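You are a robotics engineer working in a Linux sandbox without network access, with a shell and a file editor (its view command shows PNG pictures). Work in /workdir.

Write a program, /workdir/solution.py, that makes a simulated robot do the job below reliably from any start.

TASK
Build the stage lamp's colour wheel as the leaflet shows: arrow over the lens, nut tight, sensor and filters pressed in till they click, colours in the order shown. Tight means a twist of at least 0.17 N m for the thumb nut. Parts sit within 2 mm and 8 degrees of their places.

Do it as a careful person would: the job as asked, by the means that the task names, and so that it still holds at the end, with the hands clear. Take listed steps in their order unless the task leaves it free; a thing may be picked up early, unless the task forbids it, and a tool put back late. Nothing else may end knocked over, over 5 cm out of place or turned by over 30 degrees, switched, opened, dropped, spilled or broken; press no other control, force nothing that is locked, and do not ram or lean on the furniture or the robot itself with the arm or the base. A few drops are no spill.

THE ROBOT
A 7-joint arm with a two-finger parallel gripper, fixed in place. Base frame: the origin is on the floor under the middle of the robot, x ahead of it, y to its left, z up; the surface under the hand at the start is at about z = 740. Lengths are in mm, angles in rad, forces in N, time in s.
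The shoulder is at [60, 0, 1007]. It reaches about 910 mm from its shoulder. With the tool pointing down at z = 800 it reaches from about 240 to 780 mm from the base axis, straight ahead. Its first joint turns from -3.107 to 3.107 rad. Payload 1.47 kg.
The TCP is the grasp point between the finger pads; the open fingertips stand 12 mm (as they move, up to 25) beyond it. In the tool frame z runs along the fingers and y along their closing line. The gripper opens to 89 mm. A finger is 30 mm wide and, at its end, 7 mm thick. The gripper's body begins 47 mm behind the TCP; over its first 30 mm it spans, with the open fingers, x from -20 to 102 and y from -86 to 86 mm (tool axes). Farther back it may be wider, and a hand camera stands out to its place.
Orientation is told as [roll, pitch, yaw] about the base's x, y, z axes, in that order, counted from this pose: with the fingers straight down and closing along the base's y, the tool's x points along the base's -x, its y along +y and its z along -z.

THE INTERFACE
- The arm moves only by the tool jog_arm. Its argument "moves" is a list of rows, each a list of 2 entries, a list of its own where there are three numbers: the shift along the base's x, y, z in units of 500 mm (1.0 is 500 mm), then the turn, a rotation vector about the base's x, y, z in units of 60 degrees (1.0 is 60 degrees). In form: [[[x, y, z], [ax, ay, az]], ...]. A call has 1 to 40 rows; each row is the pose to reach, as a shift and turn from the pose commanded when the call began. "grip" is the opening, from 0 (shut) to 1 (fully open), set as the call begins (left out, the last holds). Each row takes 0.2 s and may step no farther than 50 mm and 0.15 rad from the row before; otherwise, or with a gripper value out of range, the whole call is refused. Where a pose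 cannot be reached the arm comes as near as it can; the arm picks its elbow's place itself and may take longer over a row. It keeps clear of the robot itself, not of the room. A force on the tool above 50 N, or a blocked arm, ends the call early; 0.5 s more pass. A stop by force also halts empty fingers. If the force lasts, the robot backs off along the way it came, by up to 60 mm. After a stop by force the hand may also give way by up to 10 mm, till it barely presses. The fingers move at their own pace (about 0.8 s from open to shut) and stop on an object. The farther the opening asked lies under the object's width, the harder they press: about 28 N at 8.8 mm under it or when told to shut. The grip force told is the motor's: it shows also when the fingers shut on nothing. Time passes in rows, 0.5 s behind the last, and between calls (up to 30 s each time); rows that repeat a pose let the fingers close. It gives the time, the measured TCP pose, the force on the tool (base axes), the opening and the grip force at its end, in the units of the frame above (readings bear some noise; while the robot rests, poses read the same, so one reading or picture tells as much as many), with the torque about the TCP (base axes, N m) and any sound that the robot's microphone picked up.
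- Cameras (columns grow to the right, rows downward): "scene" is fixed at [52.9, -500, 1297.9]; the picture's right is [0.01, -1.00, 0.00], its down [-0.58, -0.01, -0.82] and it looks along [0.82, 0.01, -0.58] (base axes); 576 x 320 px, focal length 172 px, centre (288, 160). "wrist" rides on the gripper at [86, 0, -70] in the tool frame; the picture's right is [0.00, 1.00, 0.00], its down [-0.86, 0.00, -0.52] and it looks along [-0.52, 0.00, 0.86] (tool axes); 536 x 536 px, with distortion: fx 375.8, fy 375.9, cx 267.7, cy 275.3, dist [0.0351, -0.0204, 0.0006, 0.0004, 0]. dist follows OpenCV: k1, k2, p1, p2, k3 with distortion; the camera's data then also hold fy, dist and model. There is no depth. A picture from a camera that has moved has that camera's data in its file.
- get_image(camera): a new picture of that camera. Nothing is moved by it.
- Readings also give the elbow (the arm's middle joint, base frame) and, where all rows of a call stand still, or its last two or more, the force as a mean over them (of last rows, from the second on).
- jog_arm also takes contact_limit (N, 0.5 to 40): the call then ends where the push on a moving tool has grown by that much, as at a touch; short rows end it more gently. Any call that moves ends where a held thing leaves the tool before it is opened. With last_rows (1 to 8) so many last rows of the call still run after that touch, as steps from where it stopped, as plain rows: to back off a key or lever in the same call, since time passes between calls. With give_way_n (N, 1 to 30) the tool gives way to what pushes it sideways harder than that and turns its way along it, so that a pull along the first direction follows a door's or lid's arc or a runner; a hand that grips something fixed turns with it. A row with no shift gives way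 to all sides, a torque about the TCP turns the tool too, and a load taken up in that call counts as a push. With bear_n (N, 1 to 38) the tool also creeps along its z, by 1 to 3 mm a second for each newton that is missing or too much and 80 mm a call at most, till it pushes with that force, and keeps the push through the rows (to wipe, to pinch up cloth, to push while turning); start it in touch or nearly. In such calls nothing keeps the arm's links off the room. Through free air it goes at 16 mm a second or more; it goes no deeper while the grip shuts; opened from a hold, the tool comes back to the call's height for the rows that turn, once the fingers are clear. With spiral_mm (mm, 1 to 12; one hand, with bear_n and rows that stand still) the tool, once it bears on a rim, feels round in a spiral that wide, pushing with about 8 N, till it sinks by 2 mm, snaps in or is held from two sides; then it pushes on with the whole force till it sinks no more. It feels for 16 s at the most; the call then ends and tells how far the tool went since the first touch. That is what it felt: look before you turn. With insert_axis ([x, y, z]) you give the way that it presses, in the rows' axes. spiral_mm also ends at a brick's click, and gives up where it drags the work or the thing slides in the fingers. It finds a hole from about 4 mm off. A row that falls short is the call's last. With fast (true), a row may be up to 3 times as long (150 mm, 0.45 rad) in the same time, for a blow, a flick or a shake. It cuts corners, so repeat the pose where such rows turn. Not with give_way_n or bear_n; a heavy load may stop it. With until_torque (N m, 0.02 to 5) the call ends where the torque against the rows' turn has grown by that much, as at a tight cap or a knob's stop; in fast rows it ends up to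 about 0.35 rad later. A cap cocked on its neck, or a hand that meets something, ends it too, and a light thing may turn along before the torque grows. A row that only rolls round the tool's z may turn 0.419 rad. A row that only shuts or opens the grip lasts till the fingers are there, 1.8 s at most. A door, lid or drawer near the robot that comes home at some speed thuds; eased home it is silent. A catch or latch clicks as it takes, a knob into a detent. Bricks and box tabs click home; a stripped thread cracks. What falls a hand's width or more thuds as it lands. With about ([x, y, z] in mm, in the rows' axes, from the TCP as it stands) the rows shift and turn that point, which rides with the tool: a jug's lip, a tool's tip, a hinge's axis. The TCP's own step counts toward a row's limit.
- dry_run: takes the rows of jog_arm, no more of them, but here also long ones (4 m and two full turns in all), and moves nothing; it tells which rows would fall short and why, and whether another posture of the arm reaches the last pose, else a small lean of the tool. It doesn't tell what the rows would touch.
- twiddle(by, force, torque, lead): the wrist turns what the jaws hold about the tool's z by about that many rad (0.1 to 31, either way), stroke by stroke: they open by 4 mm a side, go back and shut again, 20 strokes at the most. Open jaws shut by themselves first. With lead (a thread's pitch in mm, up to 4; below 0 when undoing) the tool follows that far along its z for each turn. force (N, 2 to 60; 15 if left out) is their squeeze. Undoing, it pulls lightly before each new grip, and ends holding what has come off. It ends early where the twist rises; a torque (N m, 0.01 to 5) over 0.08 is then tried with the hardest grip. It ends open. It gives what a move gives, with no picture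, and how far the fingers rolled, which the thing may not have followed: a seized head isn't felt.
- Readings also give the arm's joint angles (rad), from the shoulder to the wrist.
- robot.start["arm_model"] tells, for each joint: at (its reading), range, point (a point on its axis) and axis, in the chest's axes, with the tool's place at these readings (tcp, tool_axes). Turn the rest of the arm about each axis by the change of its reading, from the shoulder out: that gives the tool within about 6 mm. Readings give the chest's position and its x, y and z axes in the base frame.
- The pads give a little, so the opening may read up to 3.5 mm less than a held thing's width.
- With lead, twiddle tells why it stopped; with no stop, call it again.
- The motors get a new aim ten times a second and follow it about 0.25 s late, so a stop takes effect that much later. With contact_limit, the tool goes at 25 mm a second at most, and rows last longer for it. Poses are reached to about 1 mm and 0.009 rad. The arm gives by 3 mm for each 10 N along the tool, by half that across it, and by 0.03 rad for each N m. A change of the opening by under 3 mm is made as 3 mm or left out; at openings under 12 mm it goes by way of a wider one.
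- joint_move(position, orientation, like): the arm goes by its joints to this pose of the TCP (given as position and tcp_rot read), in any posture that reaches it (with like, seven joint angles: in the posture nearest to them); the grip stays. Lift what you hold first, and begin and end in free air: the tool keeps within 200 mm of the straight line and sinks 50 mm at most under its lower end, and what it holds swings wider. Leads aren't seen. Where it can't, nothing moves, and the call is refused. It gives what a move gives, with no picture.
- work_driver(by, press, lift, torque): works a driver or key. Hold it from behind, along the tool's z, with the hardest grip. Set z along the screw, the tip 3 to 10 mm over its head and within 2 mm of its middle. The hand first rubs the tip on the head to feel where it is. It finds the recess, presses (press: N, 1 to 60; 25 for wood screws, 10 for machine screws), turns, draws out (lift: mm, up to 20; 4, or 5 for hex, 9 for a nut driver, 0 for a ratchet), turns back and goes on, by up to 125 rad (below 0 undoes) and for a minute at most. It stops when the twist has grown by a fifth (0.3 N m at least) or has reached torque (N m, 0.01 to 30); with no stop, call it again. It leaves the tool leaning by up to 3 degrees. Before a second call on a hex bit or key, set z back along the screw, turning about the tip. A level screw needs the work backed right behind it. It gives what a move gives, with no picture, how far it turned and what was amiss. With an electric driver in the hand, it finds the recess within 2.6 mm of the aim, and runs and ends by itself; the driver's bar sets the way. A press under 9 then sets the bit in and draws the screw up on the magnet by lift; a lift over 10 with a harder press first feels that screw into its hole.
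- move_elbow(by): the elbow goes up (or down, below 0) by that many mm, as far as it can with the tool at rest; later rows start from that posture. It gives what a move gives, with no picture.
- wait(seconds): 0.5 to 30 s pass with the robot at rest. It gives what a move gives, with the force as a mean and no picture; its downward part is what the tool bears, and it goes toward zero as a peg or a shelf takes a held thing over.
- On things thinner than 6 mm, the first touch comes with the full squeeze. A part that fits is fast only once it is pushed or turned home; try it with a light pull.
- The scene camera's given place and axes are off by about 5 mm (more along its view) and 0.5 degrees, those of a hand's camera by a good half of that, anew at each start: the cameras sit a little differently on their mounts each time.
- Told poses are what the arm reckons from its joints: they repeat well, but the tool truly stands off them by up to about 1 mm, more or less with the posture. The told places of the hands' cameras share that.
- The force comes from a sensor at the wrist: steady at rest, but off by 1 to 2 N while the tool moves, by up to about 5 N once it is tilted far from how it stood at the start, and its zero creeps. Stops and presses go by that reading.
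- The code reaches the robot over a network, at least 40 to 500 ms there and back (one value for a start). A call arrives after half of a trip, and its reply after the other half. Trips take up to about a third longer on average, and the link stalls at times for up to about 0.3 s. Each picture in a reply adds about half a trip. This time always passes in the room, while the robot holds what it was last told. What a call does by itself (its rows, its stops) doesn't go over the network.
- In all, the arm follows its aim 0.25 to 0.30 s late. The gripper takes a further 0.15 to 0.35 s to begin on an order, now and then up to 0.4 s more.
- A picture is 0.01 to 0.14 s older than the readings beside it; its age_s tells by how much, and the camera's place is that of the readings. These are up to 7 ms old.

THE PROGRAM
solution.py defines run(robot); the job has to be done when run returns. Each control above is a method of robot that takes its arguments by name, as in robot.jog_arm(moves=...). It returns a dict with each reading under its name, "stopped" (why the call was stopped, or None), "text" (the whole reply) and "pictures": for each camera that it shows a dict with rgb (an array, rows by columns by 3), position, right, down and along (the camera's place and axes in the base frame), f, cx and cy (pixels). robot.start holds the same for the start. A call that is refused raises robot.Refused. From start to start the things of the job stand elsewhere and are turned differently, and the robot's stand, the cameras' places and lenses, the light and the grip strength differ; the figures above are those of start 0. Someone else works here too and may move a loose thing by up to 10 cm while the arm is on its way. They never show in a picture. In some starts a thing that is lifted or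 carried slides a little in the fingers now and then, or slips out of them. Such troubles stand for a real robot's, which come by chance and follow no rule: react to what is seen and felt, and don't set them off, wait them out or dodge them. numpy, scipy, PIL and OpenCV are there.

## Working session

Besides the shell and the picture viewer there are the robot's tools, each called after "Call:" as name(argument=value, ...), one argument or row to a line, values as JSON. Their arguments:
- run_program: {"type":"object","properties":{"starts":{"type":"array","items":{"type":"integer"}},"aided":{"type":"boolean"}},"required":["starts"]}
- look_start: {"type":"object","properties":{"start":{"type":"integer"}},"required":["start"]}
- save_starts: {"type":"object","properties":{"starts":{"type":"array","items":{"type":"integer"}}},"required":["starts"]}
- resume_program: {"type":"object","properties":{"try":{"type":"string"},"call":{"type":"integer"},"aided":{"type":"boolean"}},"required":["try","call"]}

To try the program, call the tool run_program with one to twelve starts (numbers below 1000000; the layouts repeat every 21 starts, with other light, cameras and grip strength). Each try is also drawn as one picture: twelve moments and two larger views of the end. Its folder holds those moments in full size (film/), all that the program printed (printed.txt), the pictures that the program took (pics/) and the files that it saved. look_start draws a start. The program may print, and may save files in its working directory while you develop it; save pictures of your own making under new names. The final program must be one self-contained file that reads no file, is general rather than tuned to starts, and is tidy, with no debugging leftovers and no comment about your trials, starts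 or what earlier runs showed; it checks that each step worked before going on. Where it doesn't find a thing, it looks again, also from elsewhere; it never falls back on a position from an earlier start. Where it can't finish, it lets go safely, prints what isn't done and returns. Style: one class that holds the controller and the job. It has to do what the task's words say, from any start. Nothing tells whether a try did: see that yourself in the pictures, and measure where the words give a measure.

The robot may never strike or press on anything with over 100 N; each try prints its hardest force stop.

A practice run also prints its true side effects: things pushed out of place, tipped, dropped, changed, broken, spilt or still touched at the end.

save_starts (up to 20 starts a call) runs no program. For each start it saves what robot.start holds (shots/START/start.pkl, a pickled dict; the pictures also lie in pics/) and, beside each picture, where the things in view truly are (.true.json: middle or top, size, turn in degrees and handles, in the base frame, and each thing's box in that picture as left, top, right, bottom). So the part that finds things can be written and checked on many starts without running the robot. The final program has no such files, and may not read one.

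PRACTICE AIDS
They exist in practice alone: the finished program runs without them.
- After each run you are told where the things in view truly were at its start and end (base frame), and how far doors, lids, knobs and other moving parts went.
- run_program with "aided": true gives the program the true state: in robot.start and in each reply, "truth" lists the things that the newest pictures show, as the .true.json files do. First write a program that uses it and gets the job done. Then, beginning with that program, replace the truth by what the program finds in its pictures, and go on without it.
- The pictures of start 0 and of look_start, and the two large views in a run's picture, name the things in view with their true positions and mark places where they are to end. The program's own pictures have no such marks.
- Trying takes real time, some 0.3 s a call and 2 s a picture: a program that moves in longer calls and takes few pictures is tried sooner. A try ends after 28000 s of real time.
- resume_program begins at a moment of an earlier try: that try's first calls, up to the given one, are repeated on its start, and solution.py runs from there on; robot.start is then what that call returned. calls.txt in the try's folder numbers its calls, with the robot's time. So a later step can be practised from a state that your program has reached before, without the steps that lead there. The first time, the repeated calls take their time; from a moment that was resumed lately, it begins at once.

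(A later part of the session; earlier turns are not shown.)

View /workdir/tmp/a.png

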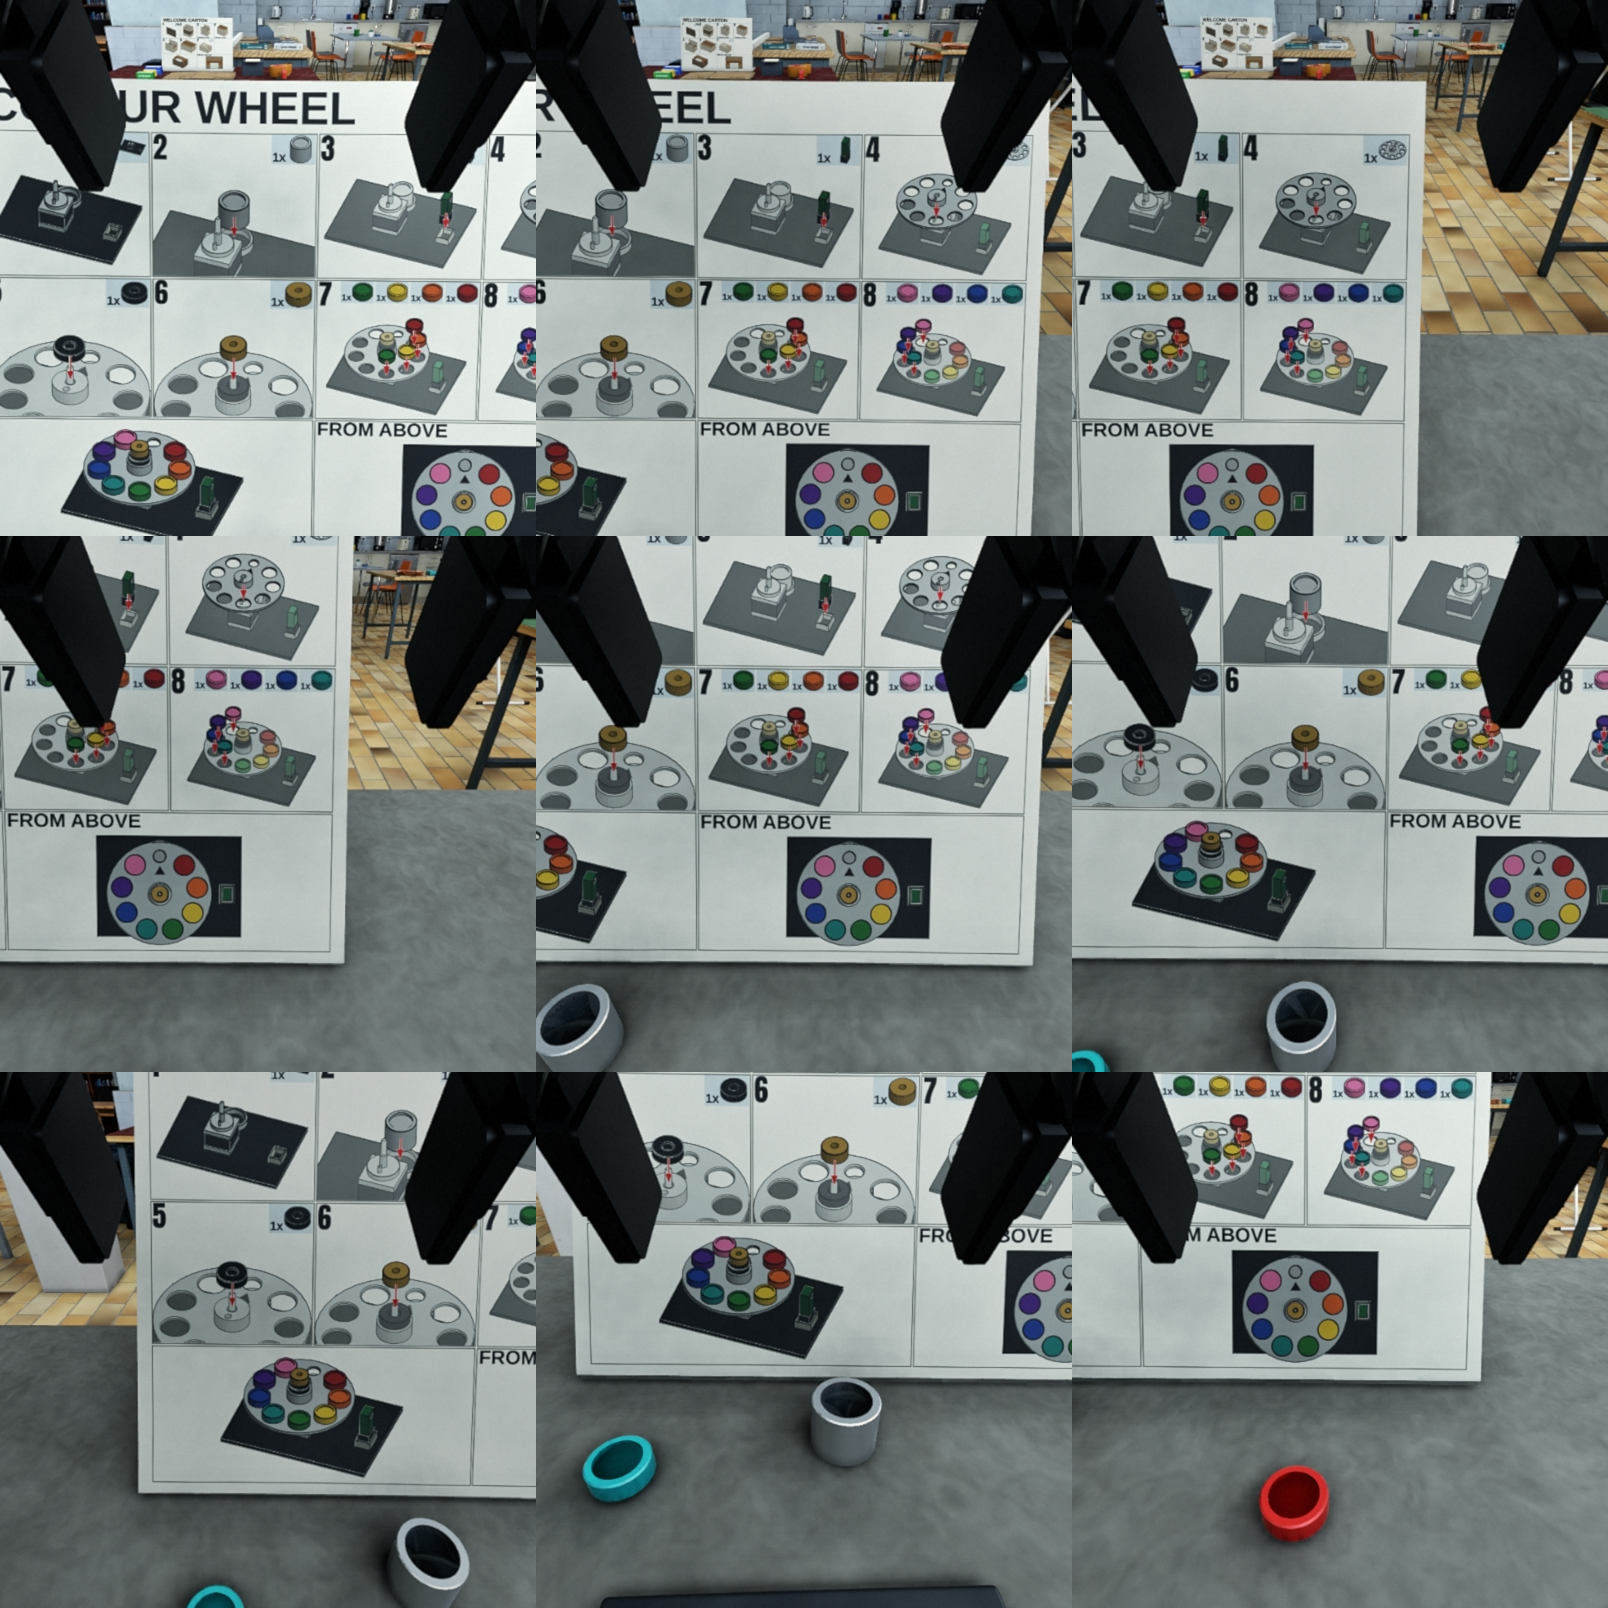

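View /workdir/tmp/b.png

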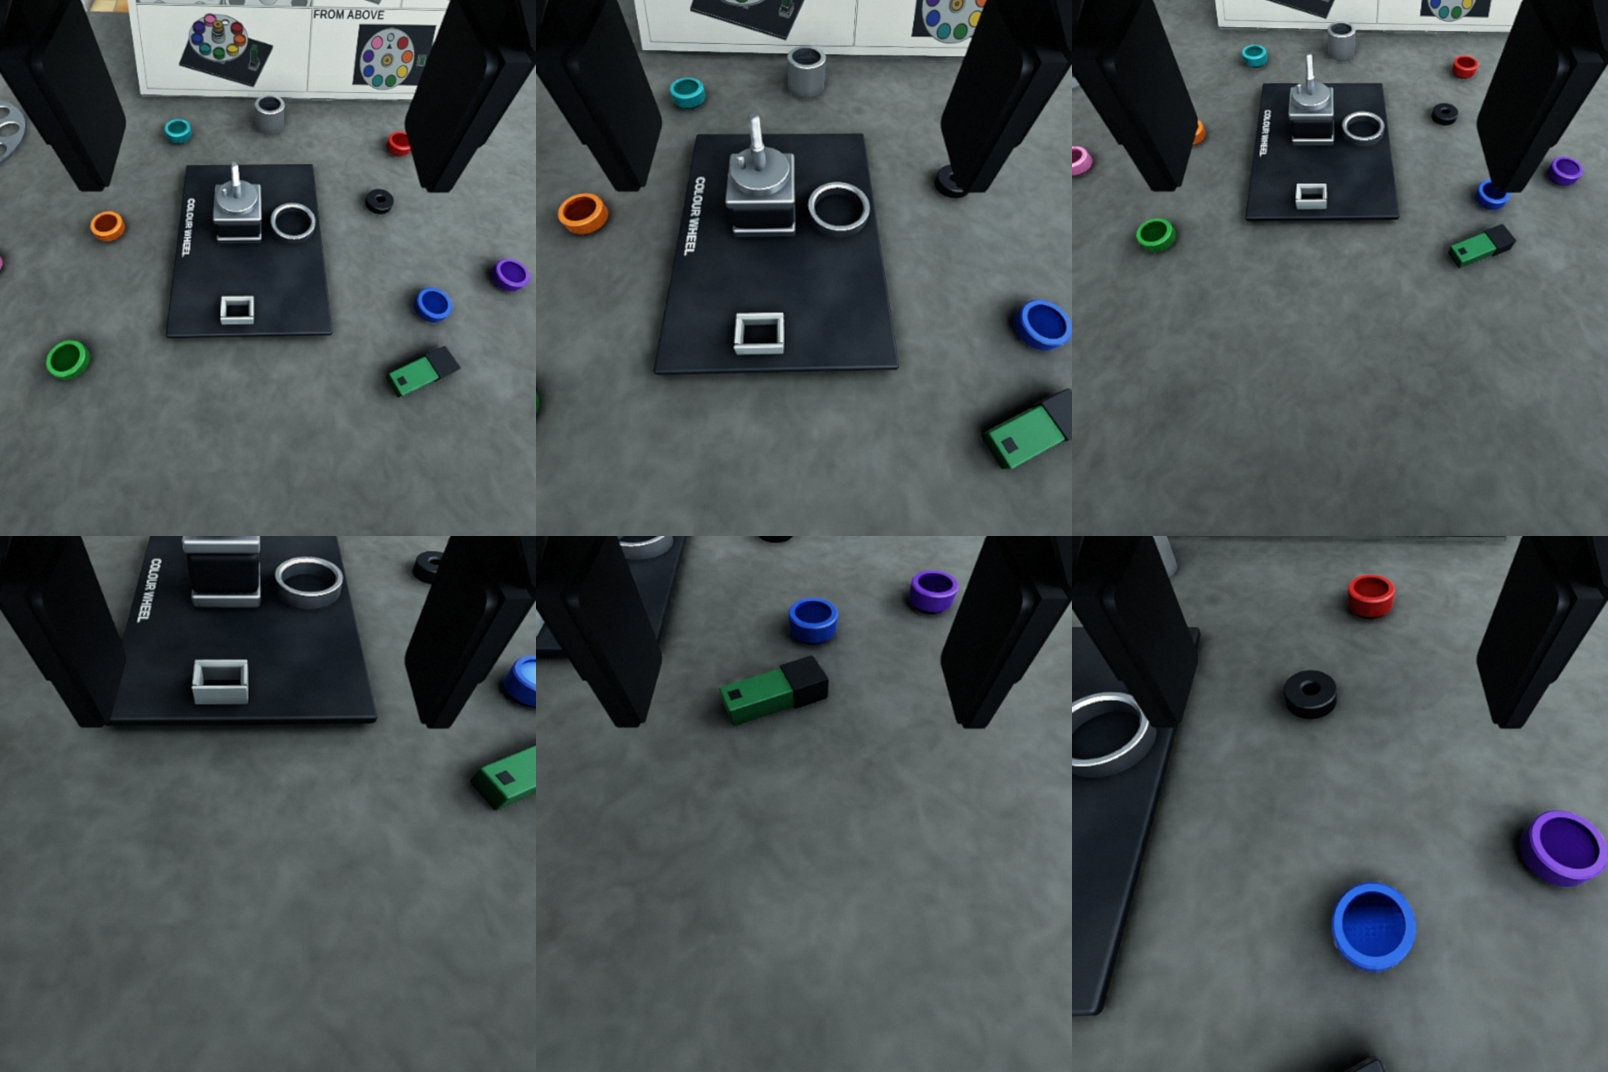

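View /workdir/runs/004_start0/film.png

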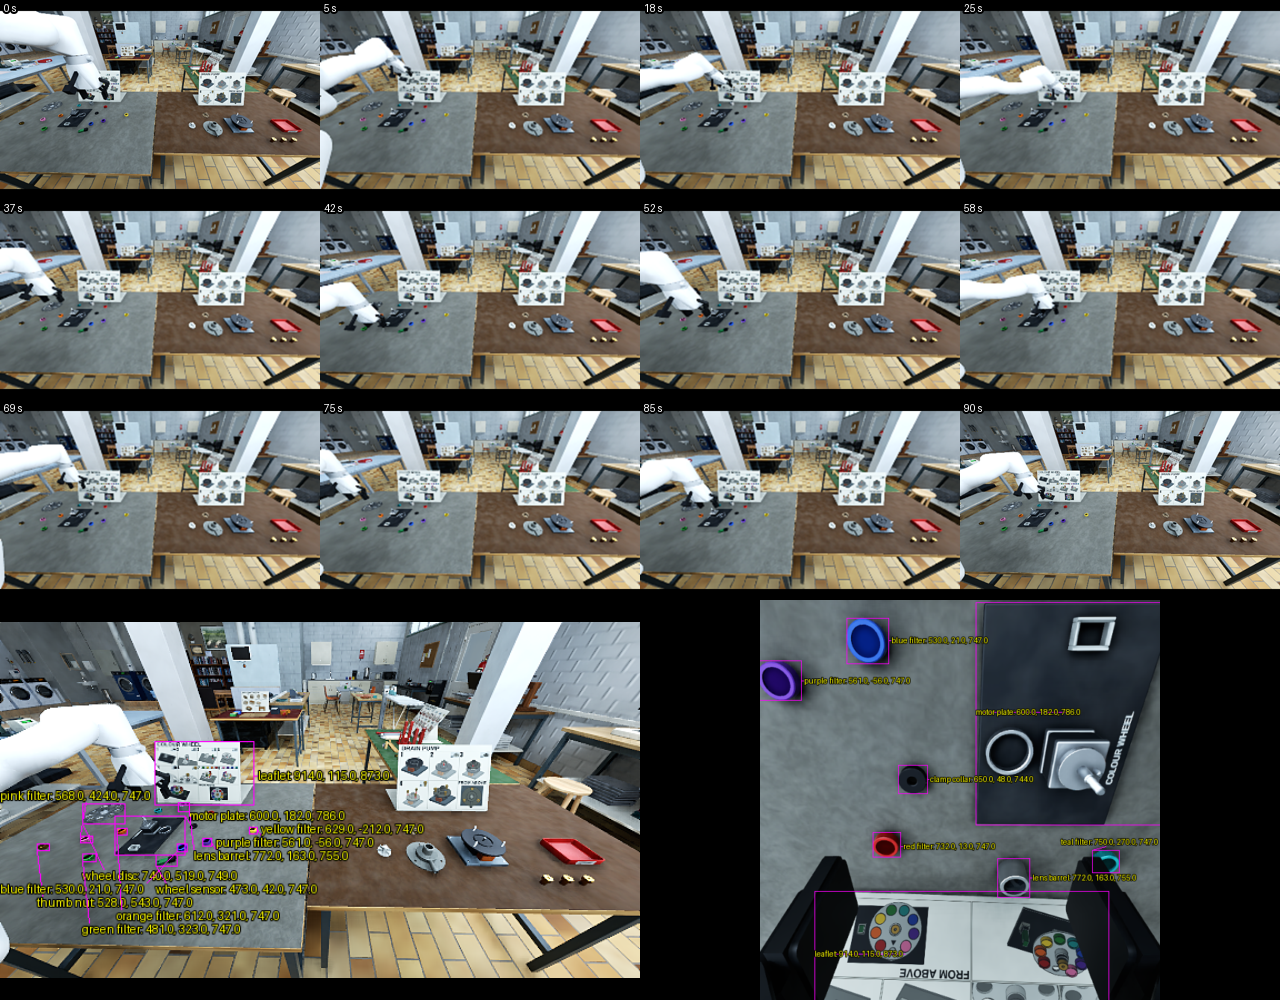

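```bash
cd /workdir; python3 -c "
import cv2,numpy as np,glob
a=cv2.imread('runs/004_start0/leaf1.png')[::-1,::-1]
b=cv2.imread('runs/004_start0/leaf7.png')[::-1,::-1]
c=cv2.imread('runs/004_start0/leaf8.png')[::-1,::-1]
f=lambda i:cv2.resize(i,(700,520),interpolation=cv2.INTER_CUBIC)
cv2.imwrite('tmp/a.png',np.vstack([np.hstack([f(a[130:280,160:362]),f(a[130:280,310:512])]),np.hstack([f(b[150:300,110:312]),f(c[160:310,140:342])])]))
"
```

```text
(no output)
```

View /workdir/tmp/a.png

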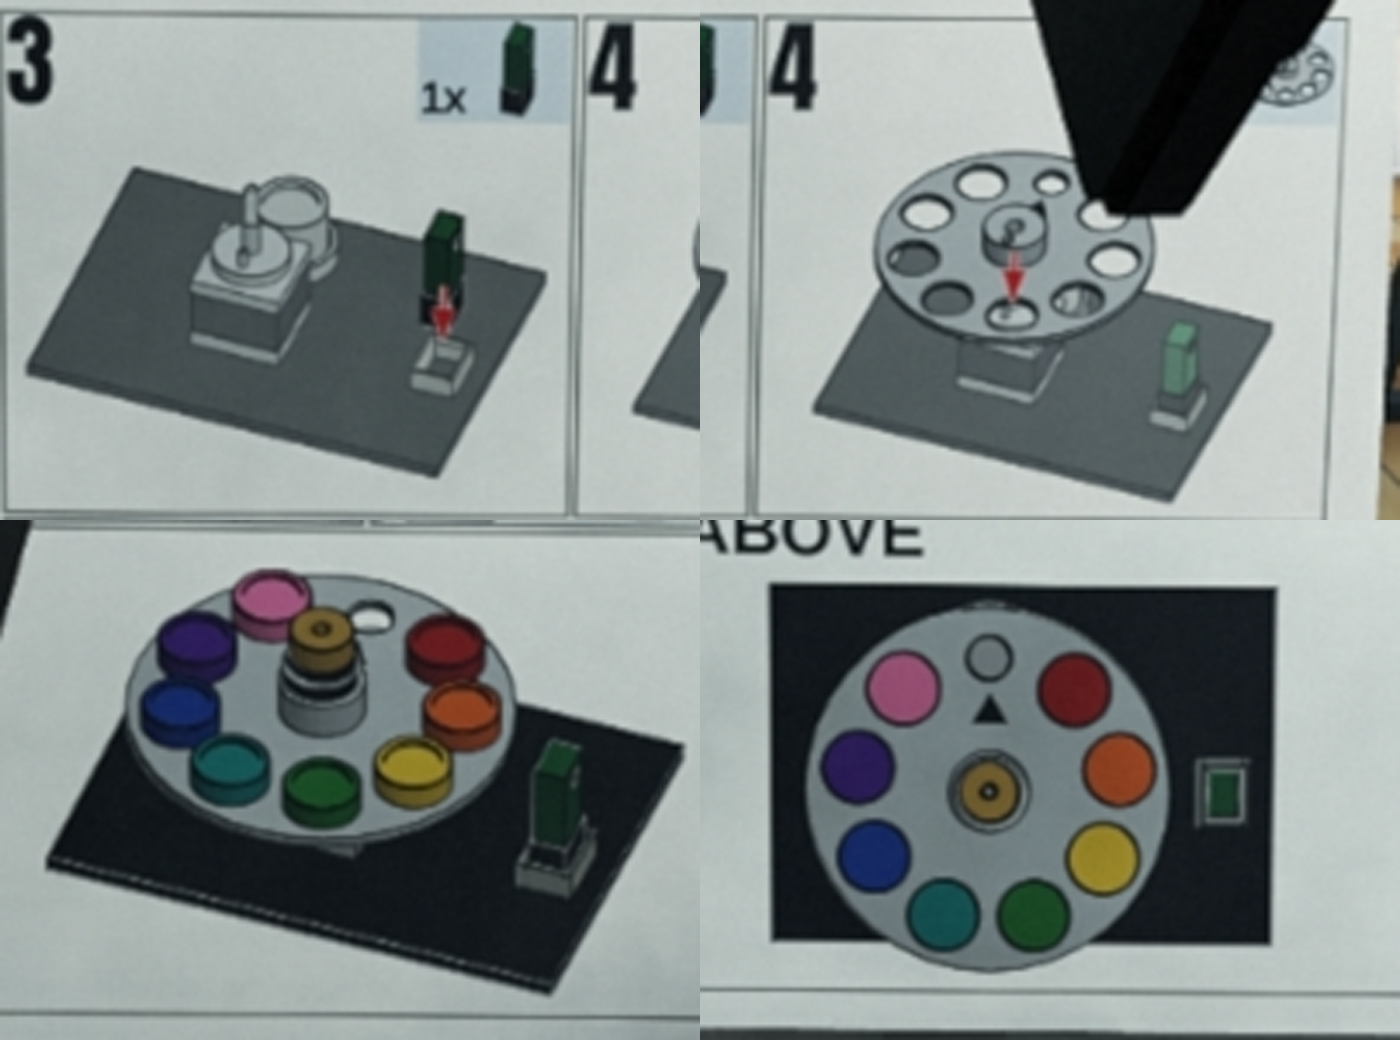

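```bash
cd /workdir; cat > dev/kin.py <<'EOF'
import numpy as np, pickle
from scipy.spatial.transform import Rotation as Rot
def fk(m,q):
    R=np.eye(3); t=np.zeros(3); pts=[];axs=[]
    for p,a,q0,qi in zip(m['point'],m['axis'],m['at'],q):
        p=np.array(p);a=np.array(a);a=a/np.linalg.norm(a)
        pts.append(R@p+t);axs.append(R@a)
        Ri=Rot.from_rotvec(a*(qi-q0)).as_matrix()
        t=t+R@(p-Ri@p); R=R@Ri
    return R@np.array(m['tcp'])+t, R@np.array(m['tool_axes']).T, np.array(pts),np.array(axs)
if __name__=='__main__':
    np.set_printoptions(precision=3,suppress=True)
    for s in (0,5,12):
        m=pickle.load(open(f'/workdir/shots/{s}/start.pkl','rb'))['arm_model']
        for x in fk(m,np.zeros(7)): print(x)
    print(fk(m,[-1.965, -1.192, 1.674, 1.894, 1.237, 1.36, 2.48])[:2])
EOF
python3 dev/kin.py
python3 -c "
import cv2,numpy as np
a=cv2.imread('shots/10/pics/000_scene.png')[20:200,400:576]
b=cv2.imread('shots/6/pics/000_scene.png')[0:180,160:336]
c=cv2.imread('shots/0/pics/000_scene.png')[20:200,70:246]
cv2.imwrite('tmp/a.png',cv2.resize(np.hstack([a,b,c]),None,fx=3,fy=3,interpolation=cv2.INTER_CUBIC))"
```

```text
[-40.787   0.121 882.284]
[[-1. -0.  0.]
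 [ 0. -1.  0.]
 [ 0.  0.  1.]]
[[ 60.      0.      0.   ]
 [ 60.      0.      0.   ]
 [ 60.064   0.003 293.022]
 [112.515  -0.017 293.01 ]
 [ 35.089   0.065 635.539]
 [ 35.089   0.065 635.539]
 [-40.857   0.079 732.484]]
[[ 0.  0.  1.]
 [-0.  1.  0.]
 [ 0.  0.  1.]
 [ 0.  1. -0.]
 [ 0.  0.  1.]
 [ 0.  1. -0.]
 [ 0.  0.  1.]]
[-41.171   0.047 882.262]
[[-1.  0. -0.]
 [-0. -1. -0.]
 [-0. -0.  1.]]
[[ 60.      0.      0.   ]
 [ 60.      0.      0.   ]
 [ 59.968  -0.004 293.021]
 [112.452   0.03  292.972]
 [ 34.857  -0.011 635.488]
 [ 34.857  -0.011 635.488]
 [-41.15   -0.007 732.461]]
[[ 0.  0.  1.]
 [-0.  1.  0.]
 [-0. -0.  1.]
 [-0.  1.  0.]
 [-0. -0.  1.]
 [-0.  1.  0.]
 [-0. -0.  1.]]
[-40.994   0.036 882.228]
[[-1.  0.  0.]
 [-0. -1. -0.]
 [ 0. -0.  1.]]
[[ 60.      0.      0.   ]
 [ 60.      0.      0.   ]
 [ 60.017  -0.012 293.01 ]
 [112.53   -0.02  292.974]
 [ 35.045  -0.043 635.455]
 [ 35.045  -0.043 635.455]
 [-40.979   0.011 732.428]]
[[ 0.  0.  1.]
 [ 0.  1.  0.]
 [ 0. -0.  1.]
 [-0.  1.  0.]
 [ 0. -0.  1.]
 [-0.  1.  0.]
 [ 0. -0.  1.]]
(array([ 587.038,   34.736, -189.873]), array([[-1.   ,  0.001,  0.001],
       [ 0.001,  1.   , -0.001],
       [-0.001, -0.001, -1.   ]]))
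```

View /workdir/tmp/a.png

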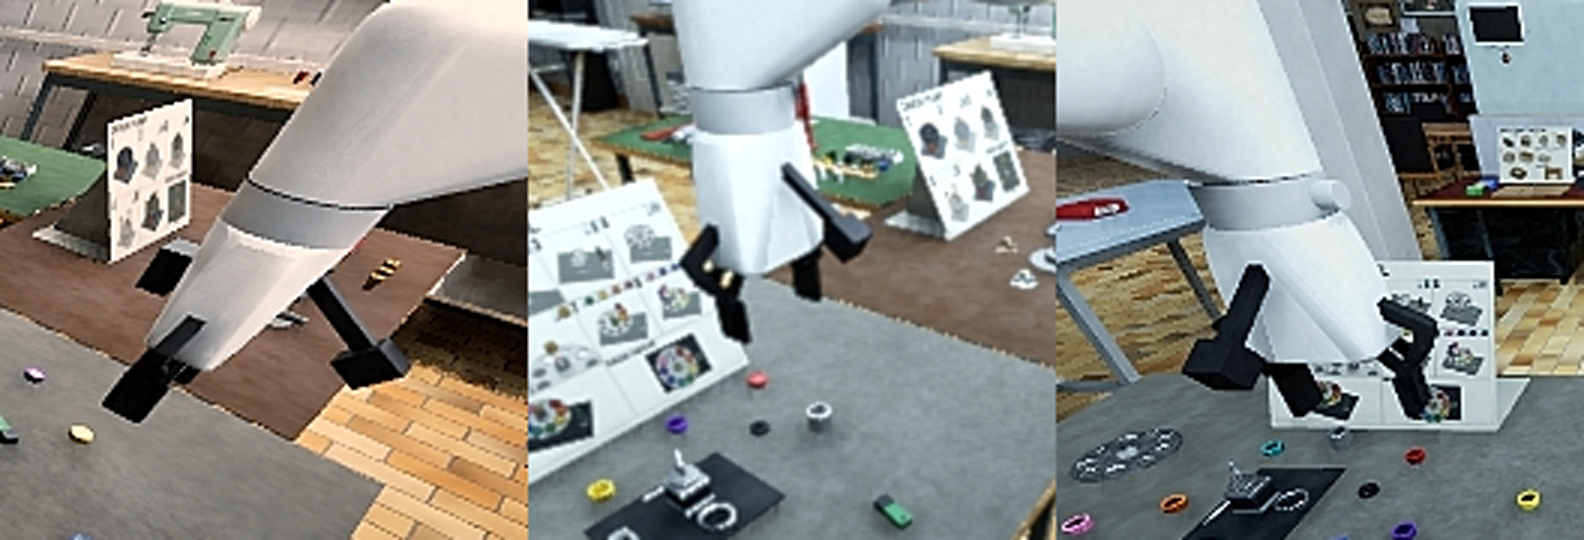

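```bash
cd /workdir; cat > dev/base.py <<'EOF'
import numpy as np, cv2, pickle
from scipy.spatial.transform import Rotation as Rot
np.set_printoptions(precision=2,suppress=True,linewidth=160)
R0=np.diag([-1.,1.,-1.])
def rv(v): return Rot.from_rotvec(v).as_matrix()
def rz(a): return rv([0,0,a])
def ry(a): return rv([0,a,0])
def down(yaw=0,pitch=0): return rz(yaw)@ry(pitch)@R0
def azim(p): return np.arctan2(p[1],p[0]-60)
def split(R,p):
    z=R[:,2]; ax=np.cross([0,0,-1.],z); n=np.linalg.norm(ax)
    sw=ax/n*np.arctan2(n,-z[2]) if n>1e-9 else np.zeros(3)
    Y=rv(-sw)@R@R0
    yaw=np.arctan2(Y[1,0],Y[0,0]); az=azim(p)
    return az+(yaw-az)%(2*np.pi),sw
CAMP=np.array([86,0,-70.]); CAMA=np.array([-0.5167,0,0.8561])
class Arm:
    def __init__(s,robot):
        s.r=robot; s.take(robot.start); s.m=pickle.load(open('/workdir/shots/0/start.pkl','rb'))['arm_model'] if 'arm_model' not in robot.start else robot.start['arm_model']
    def take(s,o):
        s.o=o; s.p=np.array(o['position'],float); s.R=Rot.from_euler('xyz',o['tcp_rot']).as_matrix()@R0; s.q=np.array(o['joint angles']); return o
    def fk(s,q):
        m=s.m;R=np.eye(3); t=np.zeros(3); pts=[];axs=[]
        for p,a,q0,qi in zip(m['point'],m['axis'],m['at'],q):
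            p=np.array(p);a=np.array(a);a=a/np.linalg.norm(a)
            pts.append(R@p+t);axs.append(R@a)
            Ri=rv(a*(qi-q0)); t=t+R@(p-Ri@p); R=R@Ri
        c=np.array([0,0,1007.])
        return R@np.array(m['tcp'])+t+c, R@np.array(m['tool_axes']).T, np.array(pts)+c,np.array(axs)
    def ik(s,p,R):
        yaw,sw=split(R,p); az=azim(p)
        q=np.array([az,0.3,0,1.5,0,1.3,np.pi+az-yaw]); free=[0,1,3,4,5,6]
        for i in range(60):
            P,Q,pts,axs=s.fk(q); e=np.r_[(p-P)/300,Rot.from_matrix(R@Q.T).as_rotvec()]
            if np.abs(e).max()<1e-4: return q
            J=np.vstack([np.cross(axs,P-pts).T/300,axs.T])[:,free]
            d=np.linalg.solve(J.T@J+1e-3*np.eye(6),J.T@e); q[free]+=d*min(1,0.4/np.abs(d).max())
    def jm(s,p,R):
        p=np.array(p,float);q=s.ik(p,R)
        return s.take(s.r.joint_move(position=list(p),orientation=list(Rot.from_matrix(R@R0).as_euler('xyz')),like=list(q)))
    def go(s,p=None,R=None,step=45,astep=0.135,hold=0,**kw):
        p=s.p if p is None else np.array(p,float); R=s.R if R is None else R
        y0,s0=split(s.R,s.p); y1,s1=split(R,p); p0=s.p
        n=max(1,int(np.ceil(max(np.linalg.norm(p-p0)/step,(abs(y1-y0)+np.linalg.norm(s1-s0))/astep))))
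        path=[(p0+(p-p0)*k/n,rv(s0+(s1-s0)*k/n)@down(y0+(y1-y0)*k/n)) for k in list(range(1,n+1))+[n]*hold]
        while path:
            chunk,path=path[:20],path[20:]
            rows=[[list((a-s.p)/500),list(Rot.from_matrix(b@s.R.T).as_rotvec()/np.radians(60))] for a,b in chunk]
            o=s.take(s.r.jog_arm(moves=rows,**kw))
            if o['stopped']: break
        return o
    def snap(s,name,scene=False):
        o=s.take(s.r.get_image(camera='wrist')) if False else s.r.get_image(camera='wrist'); pic=o['pictures']['wrist']
        pickle.dump(dict(pic=pic,pos=s.p,R=s.R,truth=o.get('truth'),keys=list(o.keys())),open(f'{name}.pkl','wb'))
        cv2.imwrite(f'{name}.png',pic['rgb'][...,::-1]); return pic
    def say(s,t=''):
        o=s.o; print(t,'t',o['clock'],'p',s.p,'rot',o['tcp_rot'],'F',o['contact_force'],'gap',o['finger_gap'],o['grasp_force'],'q',s.q,o['stopped'] or '')
    def look(a,target,dist,R,name):
        p=np.array(target)-R@CAMA*dist-R@CAMP
        a.go(p,R,hold=2); a.say(name+str(p)); a.snap(name)
EOF
cat dev/base.py > solution.py; cat >> solution.py <<'EOF'
def run(robot):
    a=Arm(robot)
    o=a.jm([450,-100,1000],down(np.pi)); a.say('jm'); print(o['text'])
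    a.go([450,-150,800],hold=2); a.say()
    for g in (1,0.6,0.45,0.33,0.22,0.0):
        a.go([450,-150,775],down(np.pi),grip=g,hold=6); a.say(g)
        o=a.go([450,-150,745],step=2,contact_limit=3); a.say('touch'); 
        if g==1: print(o['text'])
        o=a.take(robot.wait(seconds=0.5)); a.say(o['mean force'])
    a.go([450,-150,950],grip=1)
    az=azim([740,519]); 
    a.look([740,519,750],330,down(az+np.pi,0.8),'disc0')
    a.look([740,519,750],220,down(az+np.pi,0.9),'disc1')
    a.look([740,519,750],170,down(az+np.pi,0.9),'disc2')
    a.go([500,400,950])
    a.look([528,543,747],160,down(azim([528,543])+np.pi,0.5),'nut0')
    a.go([500,400,950])
    for k in range(4):
        a.look([628,192,800],190,down(0.8+k*np.pi/2),f'motor{k}')
    a.look([628,192,800],190,down(np.pi,0.54),f'motor4')
    a.look([600,182,750],300,down(np.pi,0.54),f'motor5')
    a.look([540,192,750],150,down(np.pi,0.54),f'sock')
    a.go([500,100,950])
    a.look([473,42,750],140,down(np.pi,0.54),f'sensor')
    a.look([650,48,750],140,down(np.pi,0.54),f'collar')
    a.go([500,100,950])
EOF
```

```text
(no output)
```

Call:
run_program(
  starts=[0],
  aided=true,
)

```text
start 0: the program ran to its end; ended at 107 s after 53 calls; force stops 0; side effects: none; picture: runs/005_start0/film.png
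truly, at the start (base frame, mm): motor plate middle [600.0, 182.0, 786.0], turned -179.0 degrees; lens barrel middle [772.0, 163.0, 755.0], turned 72.0 degrees; wheel disc middle [740.0, 519.0, 749.0], turned -4.0 degrees; clamp collar middle [650.0, 48.0, 744.0], turned 165.0 degrees; wheel sensor middle [473.0, 42.0, 747.0], turned 113.0 degrees; thumb nut middle [528.0, 543.0, 747.0], turned -38.0 degrees; red filter middle [732.0, 13.0, 747.0], turned 169.0 degrees; orange filter middle [612.0, 321.0, 747.0], turned -62.0 degrees; yellow filter middle [629.0, -212.0, 747.0], turned -154.0 degrees; green filter middle [481.0, 323.0, 747.0], turned -147.0 degrees; blue filter middle [530.0, 21.0, 747.0], turned 33.0 degrees; purple filter middle [561.0, -56.0, 747.0], turned -173.0 degrees; pink filter middle [568.0, 424.0, 747.0], turned 7.0 degrees
truly, at the end (base frame, mm): motor plate middle [600.0, 182.0, 786.0], turned -179.0 degrees; lens barrel middle [772.0, 163.0, 755.0], turned 72.0 degrees; wheel disc middle [740.0, 519.0, 749.0], turned -4.0 degrees; clamp collar middle [650.0, 48.0, 744.0], turned 165.0 degrees; wheel sensor middle [473.0, 42.0, 747.0], turned 113.0 degrees; thumb nut middle [528.0, 543.0, 747.0], turned -38.0 degrees; red filter middle [732.0, 13.0, 747.0], turned 169.0 degrees; orange filter middle [612.0, 321.0, 747.0], turned -62.0 degrees; yellow filter middle [629.0, -212.0, 747.0], turned -154.0 degrees; green filter middle [481.0, 323.0, 747.0], turned -147.0 degrees; teal filter middle [750.0, 270.0, 747.0], turned -68.0 degrees; blue filter middle [530.0, 21.0, 747.0], turned 33.0 degrees; purple filter middle [561.0, -56.0, 747.0], turned -173.0 degrees; pink filter middle [568.0, 424.0, 747.0], turned 7.0 degrees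; leaflet middle [914.0, 115.0, 873.0], turned -91.0 degrees
 F [0.3, 0.1, 0.5] gap 0.0 22.1 q [-0.33  0.23 -0.04  2.44  0.02  0.47 -0.38] stopped in row 8: the force on the tool changed by as much as was asked; the commanded pose now lies on the row's line, as far along as the tool got
[0.29, 0.04, 0.52] t 44.5 p [ 450.2 -149.8  764.2] rot [0.0, 0.002, 3.14] F [0.3, 0.0, 0.5] gap 0.0 23.1 q [-0.33  0.23 -0.04  2.44  0.02  0.47 -0.38] 
disc0[665.62 462.23 958.68] t 50.7 p [665.8 462.1 959.2] rot [0.005, 0.799, -2.482] F [-0.5, 0.5, 0.0] gap 88.8 0.1 q [ 0.56  0.61  0.09  1.59 -0.2   0.14  0.14] 
disc1[679.98 473.19 845.24] t 53.2 p [679.7 473.5 844.6] rot [0.004, 0.904, -2.489] F [-0.6, 0.4, -0.1] gap 88.8 0.0 q [ 0.66  0.89 -0.05  1.55 -0.19 -0.21  0.21] 
disc2[693.87 483.79 798.4 ] t 55.5 p [694.4 483.6 798.3] rot [0.002, 0.899, -2.49] F [-0.6, 0.3, 0.0] gap 88.8 0.0 q [ 0.66  1.05 -0.05  1.4  -0.18 -0.21  0.2 ] 
nut0[505.13 516.46 804.18] t 60.5 p [504.3 516.1 804.7] rot [-0.005, 0.497, -2.286] F [-0.2, 0.5, 0.4] gap 88.8 0.0 q [ 0.87  0.67 -0.    1.8   0.02  0.17 -0.01] 
motor0[619.52 183.27 892.66] t 71.0 p [619.4 183.1 893.1] rot [0.002, 0.002, 0.801] F [0.2, 0.3, 0.4] gap 88.8 0.1 q [ 0.67  0.5  -0.43  1.63  0.23  1.06  2.51] 
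motor1[636.73 183.52 892.66] t 75.3 p [636.5 183.7 892.6] rot [-0.004, -0.001, 2.374] F [0.2, 0.6, 0.4] gap 88.8 0.0 q [ 0.43  0.52 -0.15  1.55  0.09  1.07  1.02] 
motor2[636.48 200.73 892.66] t 79.6 p [636.6 200.6 892.5] rot [0.005, 0.004, -2.342] F [-0.2, 0.1, 0.2] gap 88.8 0.0 q [ 0.24  0.54  0.12  1.52 -0.07  1.08 -0.42] 
motor3[619.27 200.48 892.66] t 83.9 p [619.8 201.  893.2] rot [0.0, -0.002, -0.773] F [0.1, 0.3, 0.4] gap 88.8 0.0 q [ 0.03  0.51  0.39  1.6  -0.22  1.07 -1.89] 
motor4[590.8  192.   885.73] t 91.0 p [591.5 192.2 886.1] rot [0.002, 0.534, -3.138] F [-0.1, 0.8, 0.4] gap 88.8 0.1 q [ 0.5   0.19 -0.17  2.24 -0.62  0.25  0.92] 
motor5[563.13 182.   945.73] t 93.3 p [562.7 182.1 945.4] rot [0.004, 0.541, -3.136] F [0.3, 1.0, 0.0] gap 88.8 0.1 q [ 0.5  -0.02 -0.13  2.32 -0.53  0.38  0.81] 
sock[502.68 192.   795.74] t 96.0 p [502.7 191.5 795.3] rot [-0.005, 0.543, 3.138] F [-0.2, 0.6, 0.3] gap 88.8 0.0 q [ 0.65  0.25 -0.33  2.39 -1.57  0.1   1.9 ] 
sensor[435.65  42.   785.74] t 101.0 p [436.1  41.9 785.2] rot [0.005, 0.539, -3.138] F [-0.2, 0.8, 0.2] gap 88.8 0.0 q [ 0.24  0.08 -0.2   2.55 -2.71  0.03  2.76] 
collar[612.65  48.   785.74] t 103.8 p [612.9  48.1 786.8] rot [0.002, 0.541, 3.138] F [0.0, 0.6, 0.2] gap 88.8 0.2 q [ 0.34  0.56 -0.41  1.91 -2.29 -0.25  2.4 ]
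```

```bash
cd /workdir; head -52 runs/005_start0/printed.txt | cut -c1-150; cat > dev/mont.py <<'EOF'
import cv2,numpy as np,sys
def mont(files,out,cols=3,scale=1.0,flip=False):
    ims=[cv2.imread(f) if isinstance(f,str) else f for f in files]
    h=max(i.shape[0] for i in ims);w=max(i.shape[1] for i in ims)
    ims=[cv2.copyMakeBorder(i,0,h-i.shape[0],0,w-i.shape[1],0) for i in ims]
    while len(ims)%cols: ims.append(np.zeros_like(ims[0]))
    m=np.vstack([np.hstack(ims[r:r+cols]) for r in range(0,len(ims),cols)])
    if scale!=1: m=cv2.resize(m,None,fx=scale,fy=scale,interpolation=cv2.INTER_AREA if scale<1 else cv2.INTER_CUBIC)
    cv2.imwrite(out,m)
if __name__=='__main__':
    mont(sys.argv[3:],'/workdir/tmp/a.png',int(sys.argv[1]),float(sys.argv[2]))
EOF
cd runs/005_start0; python3 ../../dev/mont.py 3 1 disc1.png disc2.png nut0.png motor0.png motor2.png motor4.png sock.png sensor.png collar.png
```

```text
jm t 4.2 p [449.8 -99.3 999.6] rot [0.002, -0.002, -3.142] F [0.2, 0.3, 0.1] gap 88.8 0.1 q [-0.28 -0.24  0.03  2.2   0.01  1.19 -0.26] 
clock: 4.2
position: [449.8, -99.3, 999.6]
tcp_rot: [0.002, -0.002, -3.142]
contact_force: [0.2, 0.3, 0.1]
moment: [-0.05, 0.04, 0.01]
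finger_gap: 88.8
grasp_force: 0.1
joint angles: [-0.284, -0.244, 0.031, 2.203, 0.007, 1.185, -0.257]
elbow: [41.0, 7.0, 1304.0]
chest position: [0.1, 0.1, 1007.0]
chest axes: [[1.0, 0.0, 0.0], [0.0, 1.0, 0.0], [0.0, 0.0, 1.0]]
 t 6.5 p [ 450.  -150.3  800.5] rot [0.002, -0.002, 3.14] F [0.1, 0.3, 0.2] gap 88.8 0.0 q [-0.33  0.13 -0.04  2.43  0.01  0.58 -0.37] 
1 t 8.8 p [ 450.7 -150.   775.1] rot [-0.002, 0.002, 3.14] F [0.3, 0.1, 0.2] gap 88.8 0.1 q [-0.33  0.2  -0.04  2.44  0.02  0.5  -0.38] 
touch t 12.6 p [ 450.  -150.3  752. ] rot [0.0, 0.002, 3.14] F [0.3, -0.3, 0.4] gap 88.8 0.3 q [-0.33  0.26 -0.03  2.44  0.02  0.43 -0.39] stopped in 
clock: 12.6
position: [450.0, -150.3, 752.0]
tcp_rot: [0.0, 0.002, 3.14]
contact_force: [0.3, -0.3, 0.4]
moment: [0.05, 0.05, 0.01]
finger_gap: 88.8
grasp_force: 0.3
joint angles: [-0.332, 0.262, -0.033, 2.443, 0.024, 0.435, -0.386]
elbow: [179.0, -43.1, 1276.0]
joints allow a turn about the tool's z of: [4.189, -3.491]
chest position: [0.1, 0.1, 1007.0]
chest axes: [[1.0, 0.0, 0.0], [0.0, 1.0, 0.0], [0.0, 0.0, 1.0]]
stopped in row 15: the force on the tool changed by as much as was asked; the commanded pose now lies on the row's line, as far along as the tool got
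[0.26, -0.27, 0.38] t 14.0 p [ 449.8 -150.3  752. ] rot [0.0, 0.002, 3.14] F [0.2, -0.2, 0.4] gap 88.8 0.3 q [-0.33  0.26 -0.03  2.44  0.02  0.43 -0.3
0.6 t 16.3 p [ 449.6 -150.1  775.1] rot [-0.002, 0.002, 3.14] F [0.0, 0.0, 0.2] gap 52.9 0.0 q [-0.33  0.19 -0.04  2.44  0.02  0.5  -0.38] 
touch t 18.9 p [ 449.9 -150.5  762.1] rot [0.0, 0.002, 3.14] F [0.2, 0.0, 0.5] gap 52.9 0.0 q [-0.33  0.23 -0.04  2.44  0.02  0.46 -0.38] stopped in r
[0.2, -0.04, 0.54] t 20.3 p [ 449.8 -150.5  762.1] rot [0.0, 0.002, 3.14] F [0.1, 0.2, 0.5] gap 52.9 0.1 q [-0.33  0.23 -0.04  2.44  0.02  0.46 -0.38]
0.45 t 22.6 p [ 450.2 -149.3  774.9] rot [0.0, 0.002, -3.134] F [0.5, 0.1, 0.4] gap 40.0 0.1 q [-0.33  0.2  -0.04  2.44  0.02  0.5  -0.39] 
touch t 25.0 p [ 450.3 -149.7  764. ] rot [0.0, 0.002, -3.134] F [0.2, 0.1, 0.9] gap 40.0 0.0 q [-0.33  0.23 -0.04  2.44  0.02  0.47 -0.39] stopped in
[0.23, 0.02, 0.47] t 26.4 p [ 450.2 -149.7  764. ] rot [0.0, 0.002, -3.134] F [0.1, 0.1, 0.6] gap 40.0 0.0 q [-0.33  0.23 -0.04  2.44  0.02  0.47 -0.3
0.33 t 28.7 p [ 450.  -149.6  774.4] rot [0.0, -0.007, 3.14] F [0.3, 0.3, 0.4] gap 28.9 0.1 q [-0.33  0.2  -0.04  2.44  0.01  0.51 -0.37] 
touch t 31.0 p [ 450.  -150.5  764.9] rot [0.0, -0.007, 3.14] F [0.1, 0.2, 1.2] gap 28.9 0.0 q [-0.33  0.23 -0.04  2.44  0.02  0.48 -0.38] stopped in 
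[0.38, 0.12, 0.79] t 32.4 p [ 450.1 -150.5  764.9] rot [0.0, -0.007, 3.14] F [0.4, 0.0, 0.7] gap 28.9 0.1 q [-0.33  0.23 -0.04  2.44  0.02  0.48 -0.38
0.22 t 34.7 p [ 450.1 -149.8  775.1] rot [0.0, 0.002, 3.14] F [0.6, 0.3, 0.1] gap 18.9 0.1 q [-0.33  0.2  -0.04  2.44  0.02  0.5  -0.38] 
touch t 37.0 p [ 450.2 -150.   765.1] rot [0.0, 0.002, 3.14] F [0.1, -0.1, 0.5] gap 18.9 0.1 q [-0.33  0.23 -0.04  2.44  0.02  0.47 -0.38] stopped in 
[0.11, 0.09, 0.63] t 38.4 p [ 450.1 -150.   765.1] rot [0.0, 0.002, 3.14] F [0.0, 0.1, 0.6] gap 18.9 0.0 q [-0.33  0.22 -0.04  2.44  0.02  0.47 -0.38]
0.0 t 40.7 p [ 450.1 -149.6  774.7] rot [0.0, 0.002, 3.14] F [0.0, 0.2, -0.1] gap 0.0 22.9 q [-0.33  0.2  -0.04  2.44  0.02  0.5  -0.38] 
touch t 43.1 p [ 450.3 -149.8  764.2] rot [0.0, 0.002, 3.14] F [0.3, 0.1, 0.5] gap 0.0 22.1 q [-0.33  0.23 -0.04  2.44  0.02  0.47 -0.38] stopped in r
[0.29, 0.04, 0.52] t 44.5 p [ 450.2 -149.8  764.2] rot [0.0, 0.002, 3.14] F [0.3, 0.0, 0.5] gap 0.0 23.1 q [-0.33  0.23 -0.04  2.44  0.02  0.47 -0.38]
disc0[665.62 462.23 958.68] t 50.7 p [665.8 462.1 959.2] rot [0.005, 0.799, -2.482] F [-0.5, 0.5, 0.0] gap 88.8 0.1 q [ 0.56  0.61  0.09  1.59 -0.2   
disc1[679.98 473.19 845.24] t 53.2 p [679.7 473.5 844.6] rot [0.004, 0.904, -2.489] F [-0.6, 0.4, -0.1] gap 88.8 0.0 q [ 0.66  0.89 -0.05  1.55 -0.19 
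disc2[693.87 483.79 798.4 ] t 55.5 p [694.4 483.6 798.3] rot [0.002, 0.899, -2.49] F [-0.6, 0.3, 0.0] gap 88.8 0.0 q [ 0.66  1.05 -0.05  1.4  -0.18 -0
nut0[505.13 516.46 804.18] t 60.5 p [504.3 516.1 804.7] rot [-0.005, 0.497, -2.286] F [-0.2, 0.5, 0.4] gap 88.8 0.0 q [ 0.87  0.67 -0.    1.8   0.02  
motor0[619.52 183.27 892.66] t 71.0 p [619.4 183.1 893.1] rot [0.002, 0.002, 0.801] F [0.2, 0.3, 0.4] gap 88.8 0.1 q [ 0.67  0.5  -0.43  1.63  0.23  1
motor1[636.73 183.52 892.66] t 75.3 p [636.5 183.7 892.6] rot [-0.004, -0.001, 2.374] F [0.2, 0.6, 0.4] gap 88.8 0.0 q [ 0.43  0.52 -0.15  1.55  0.09 
motor2[636.48 200.73 892.66] t 79.6 p [636.6 200.6 892.5] rot [0.005, 0.004, -2.342] F [-0.2, 0.1, 0.2] gap 88.8 0.0 q [ 0.24  0.54  0.12  1.52 -0.07 
motor3[619.27 200.48 892.66] t 83.9 p [619.8 201.  893.2] rot [0.0, -0.002, -0.773] F [0.1, 0.3, 0.4] gap 88.8 0.0 q [ 0.03  0.51  0.39  1.6  -0.22  1
```

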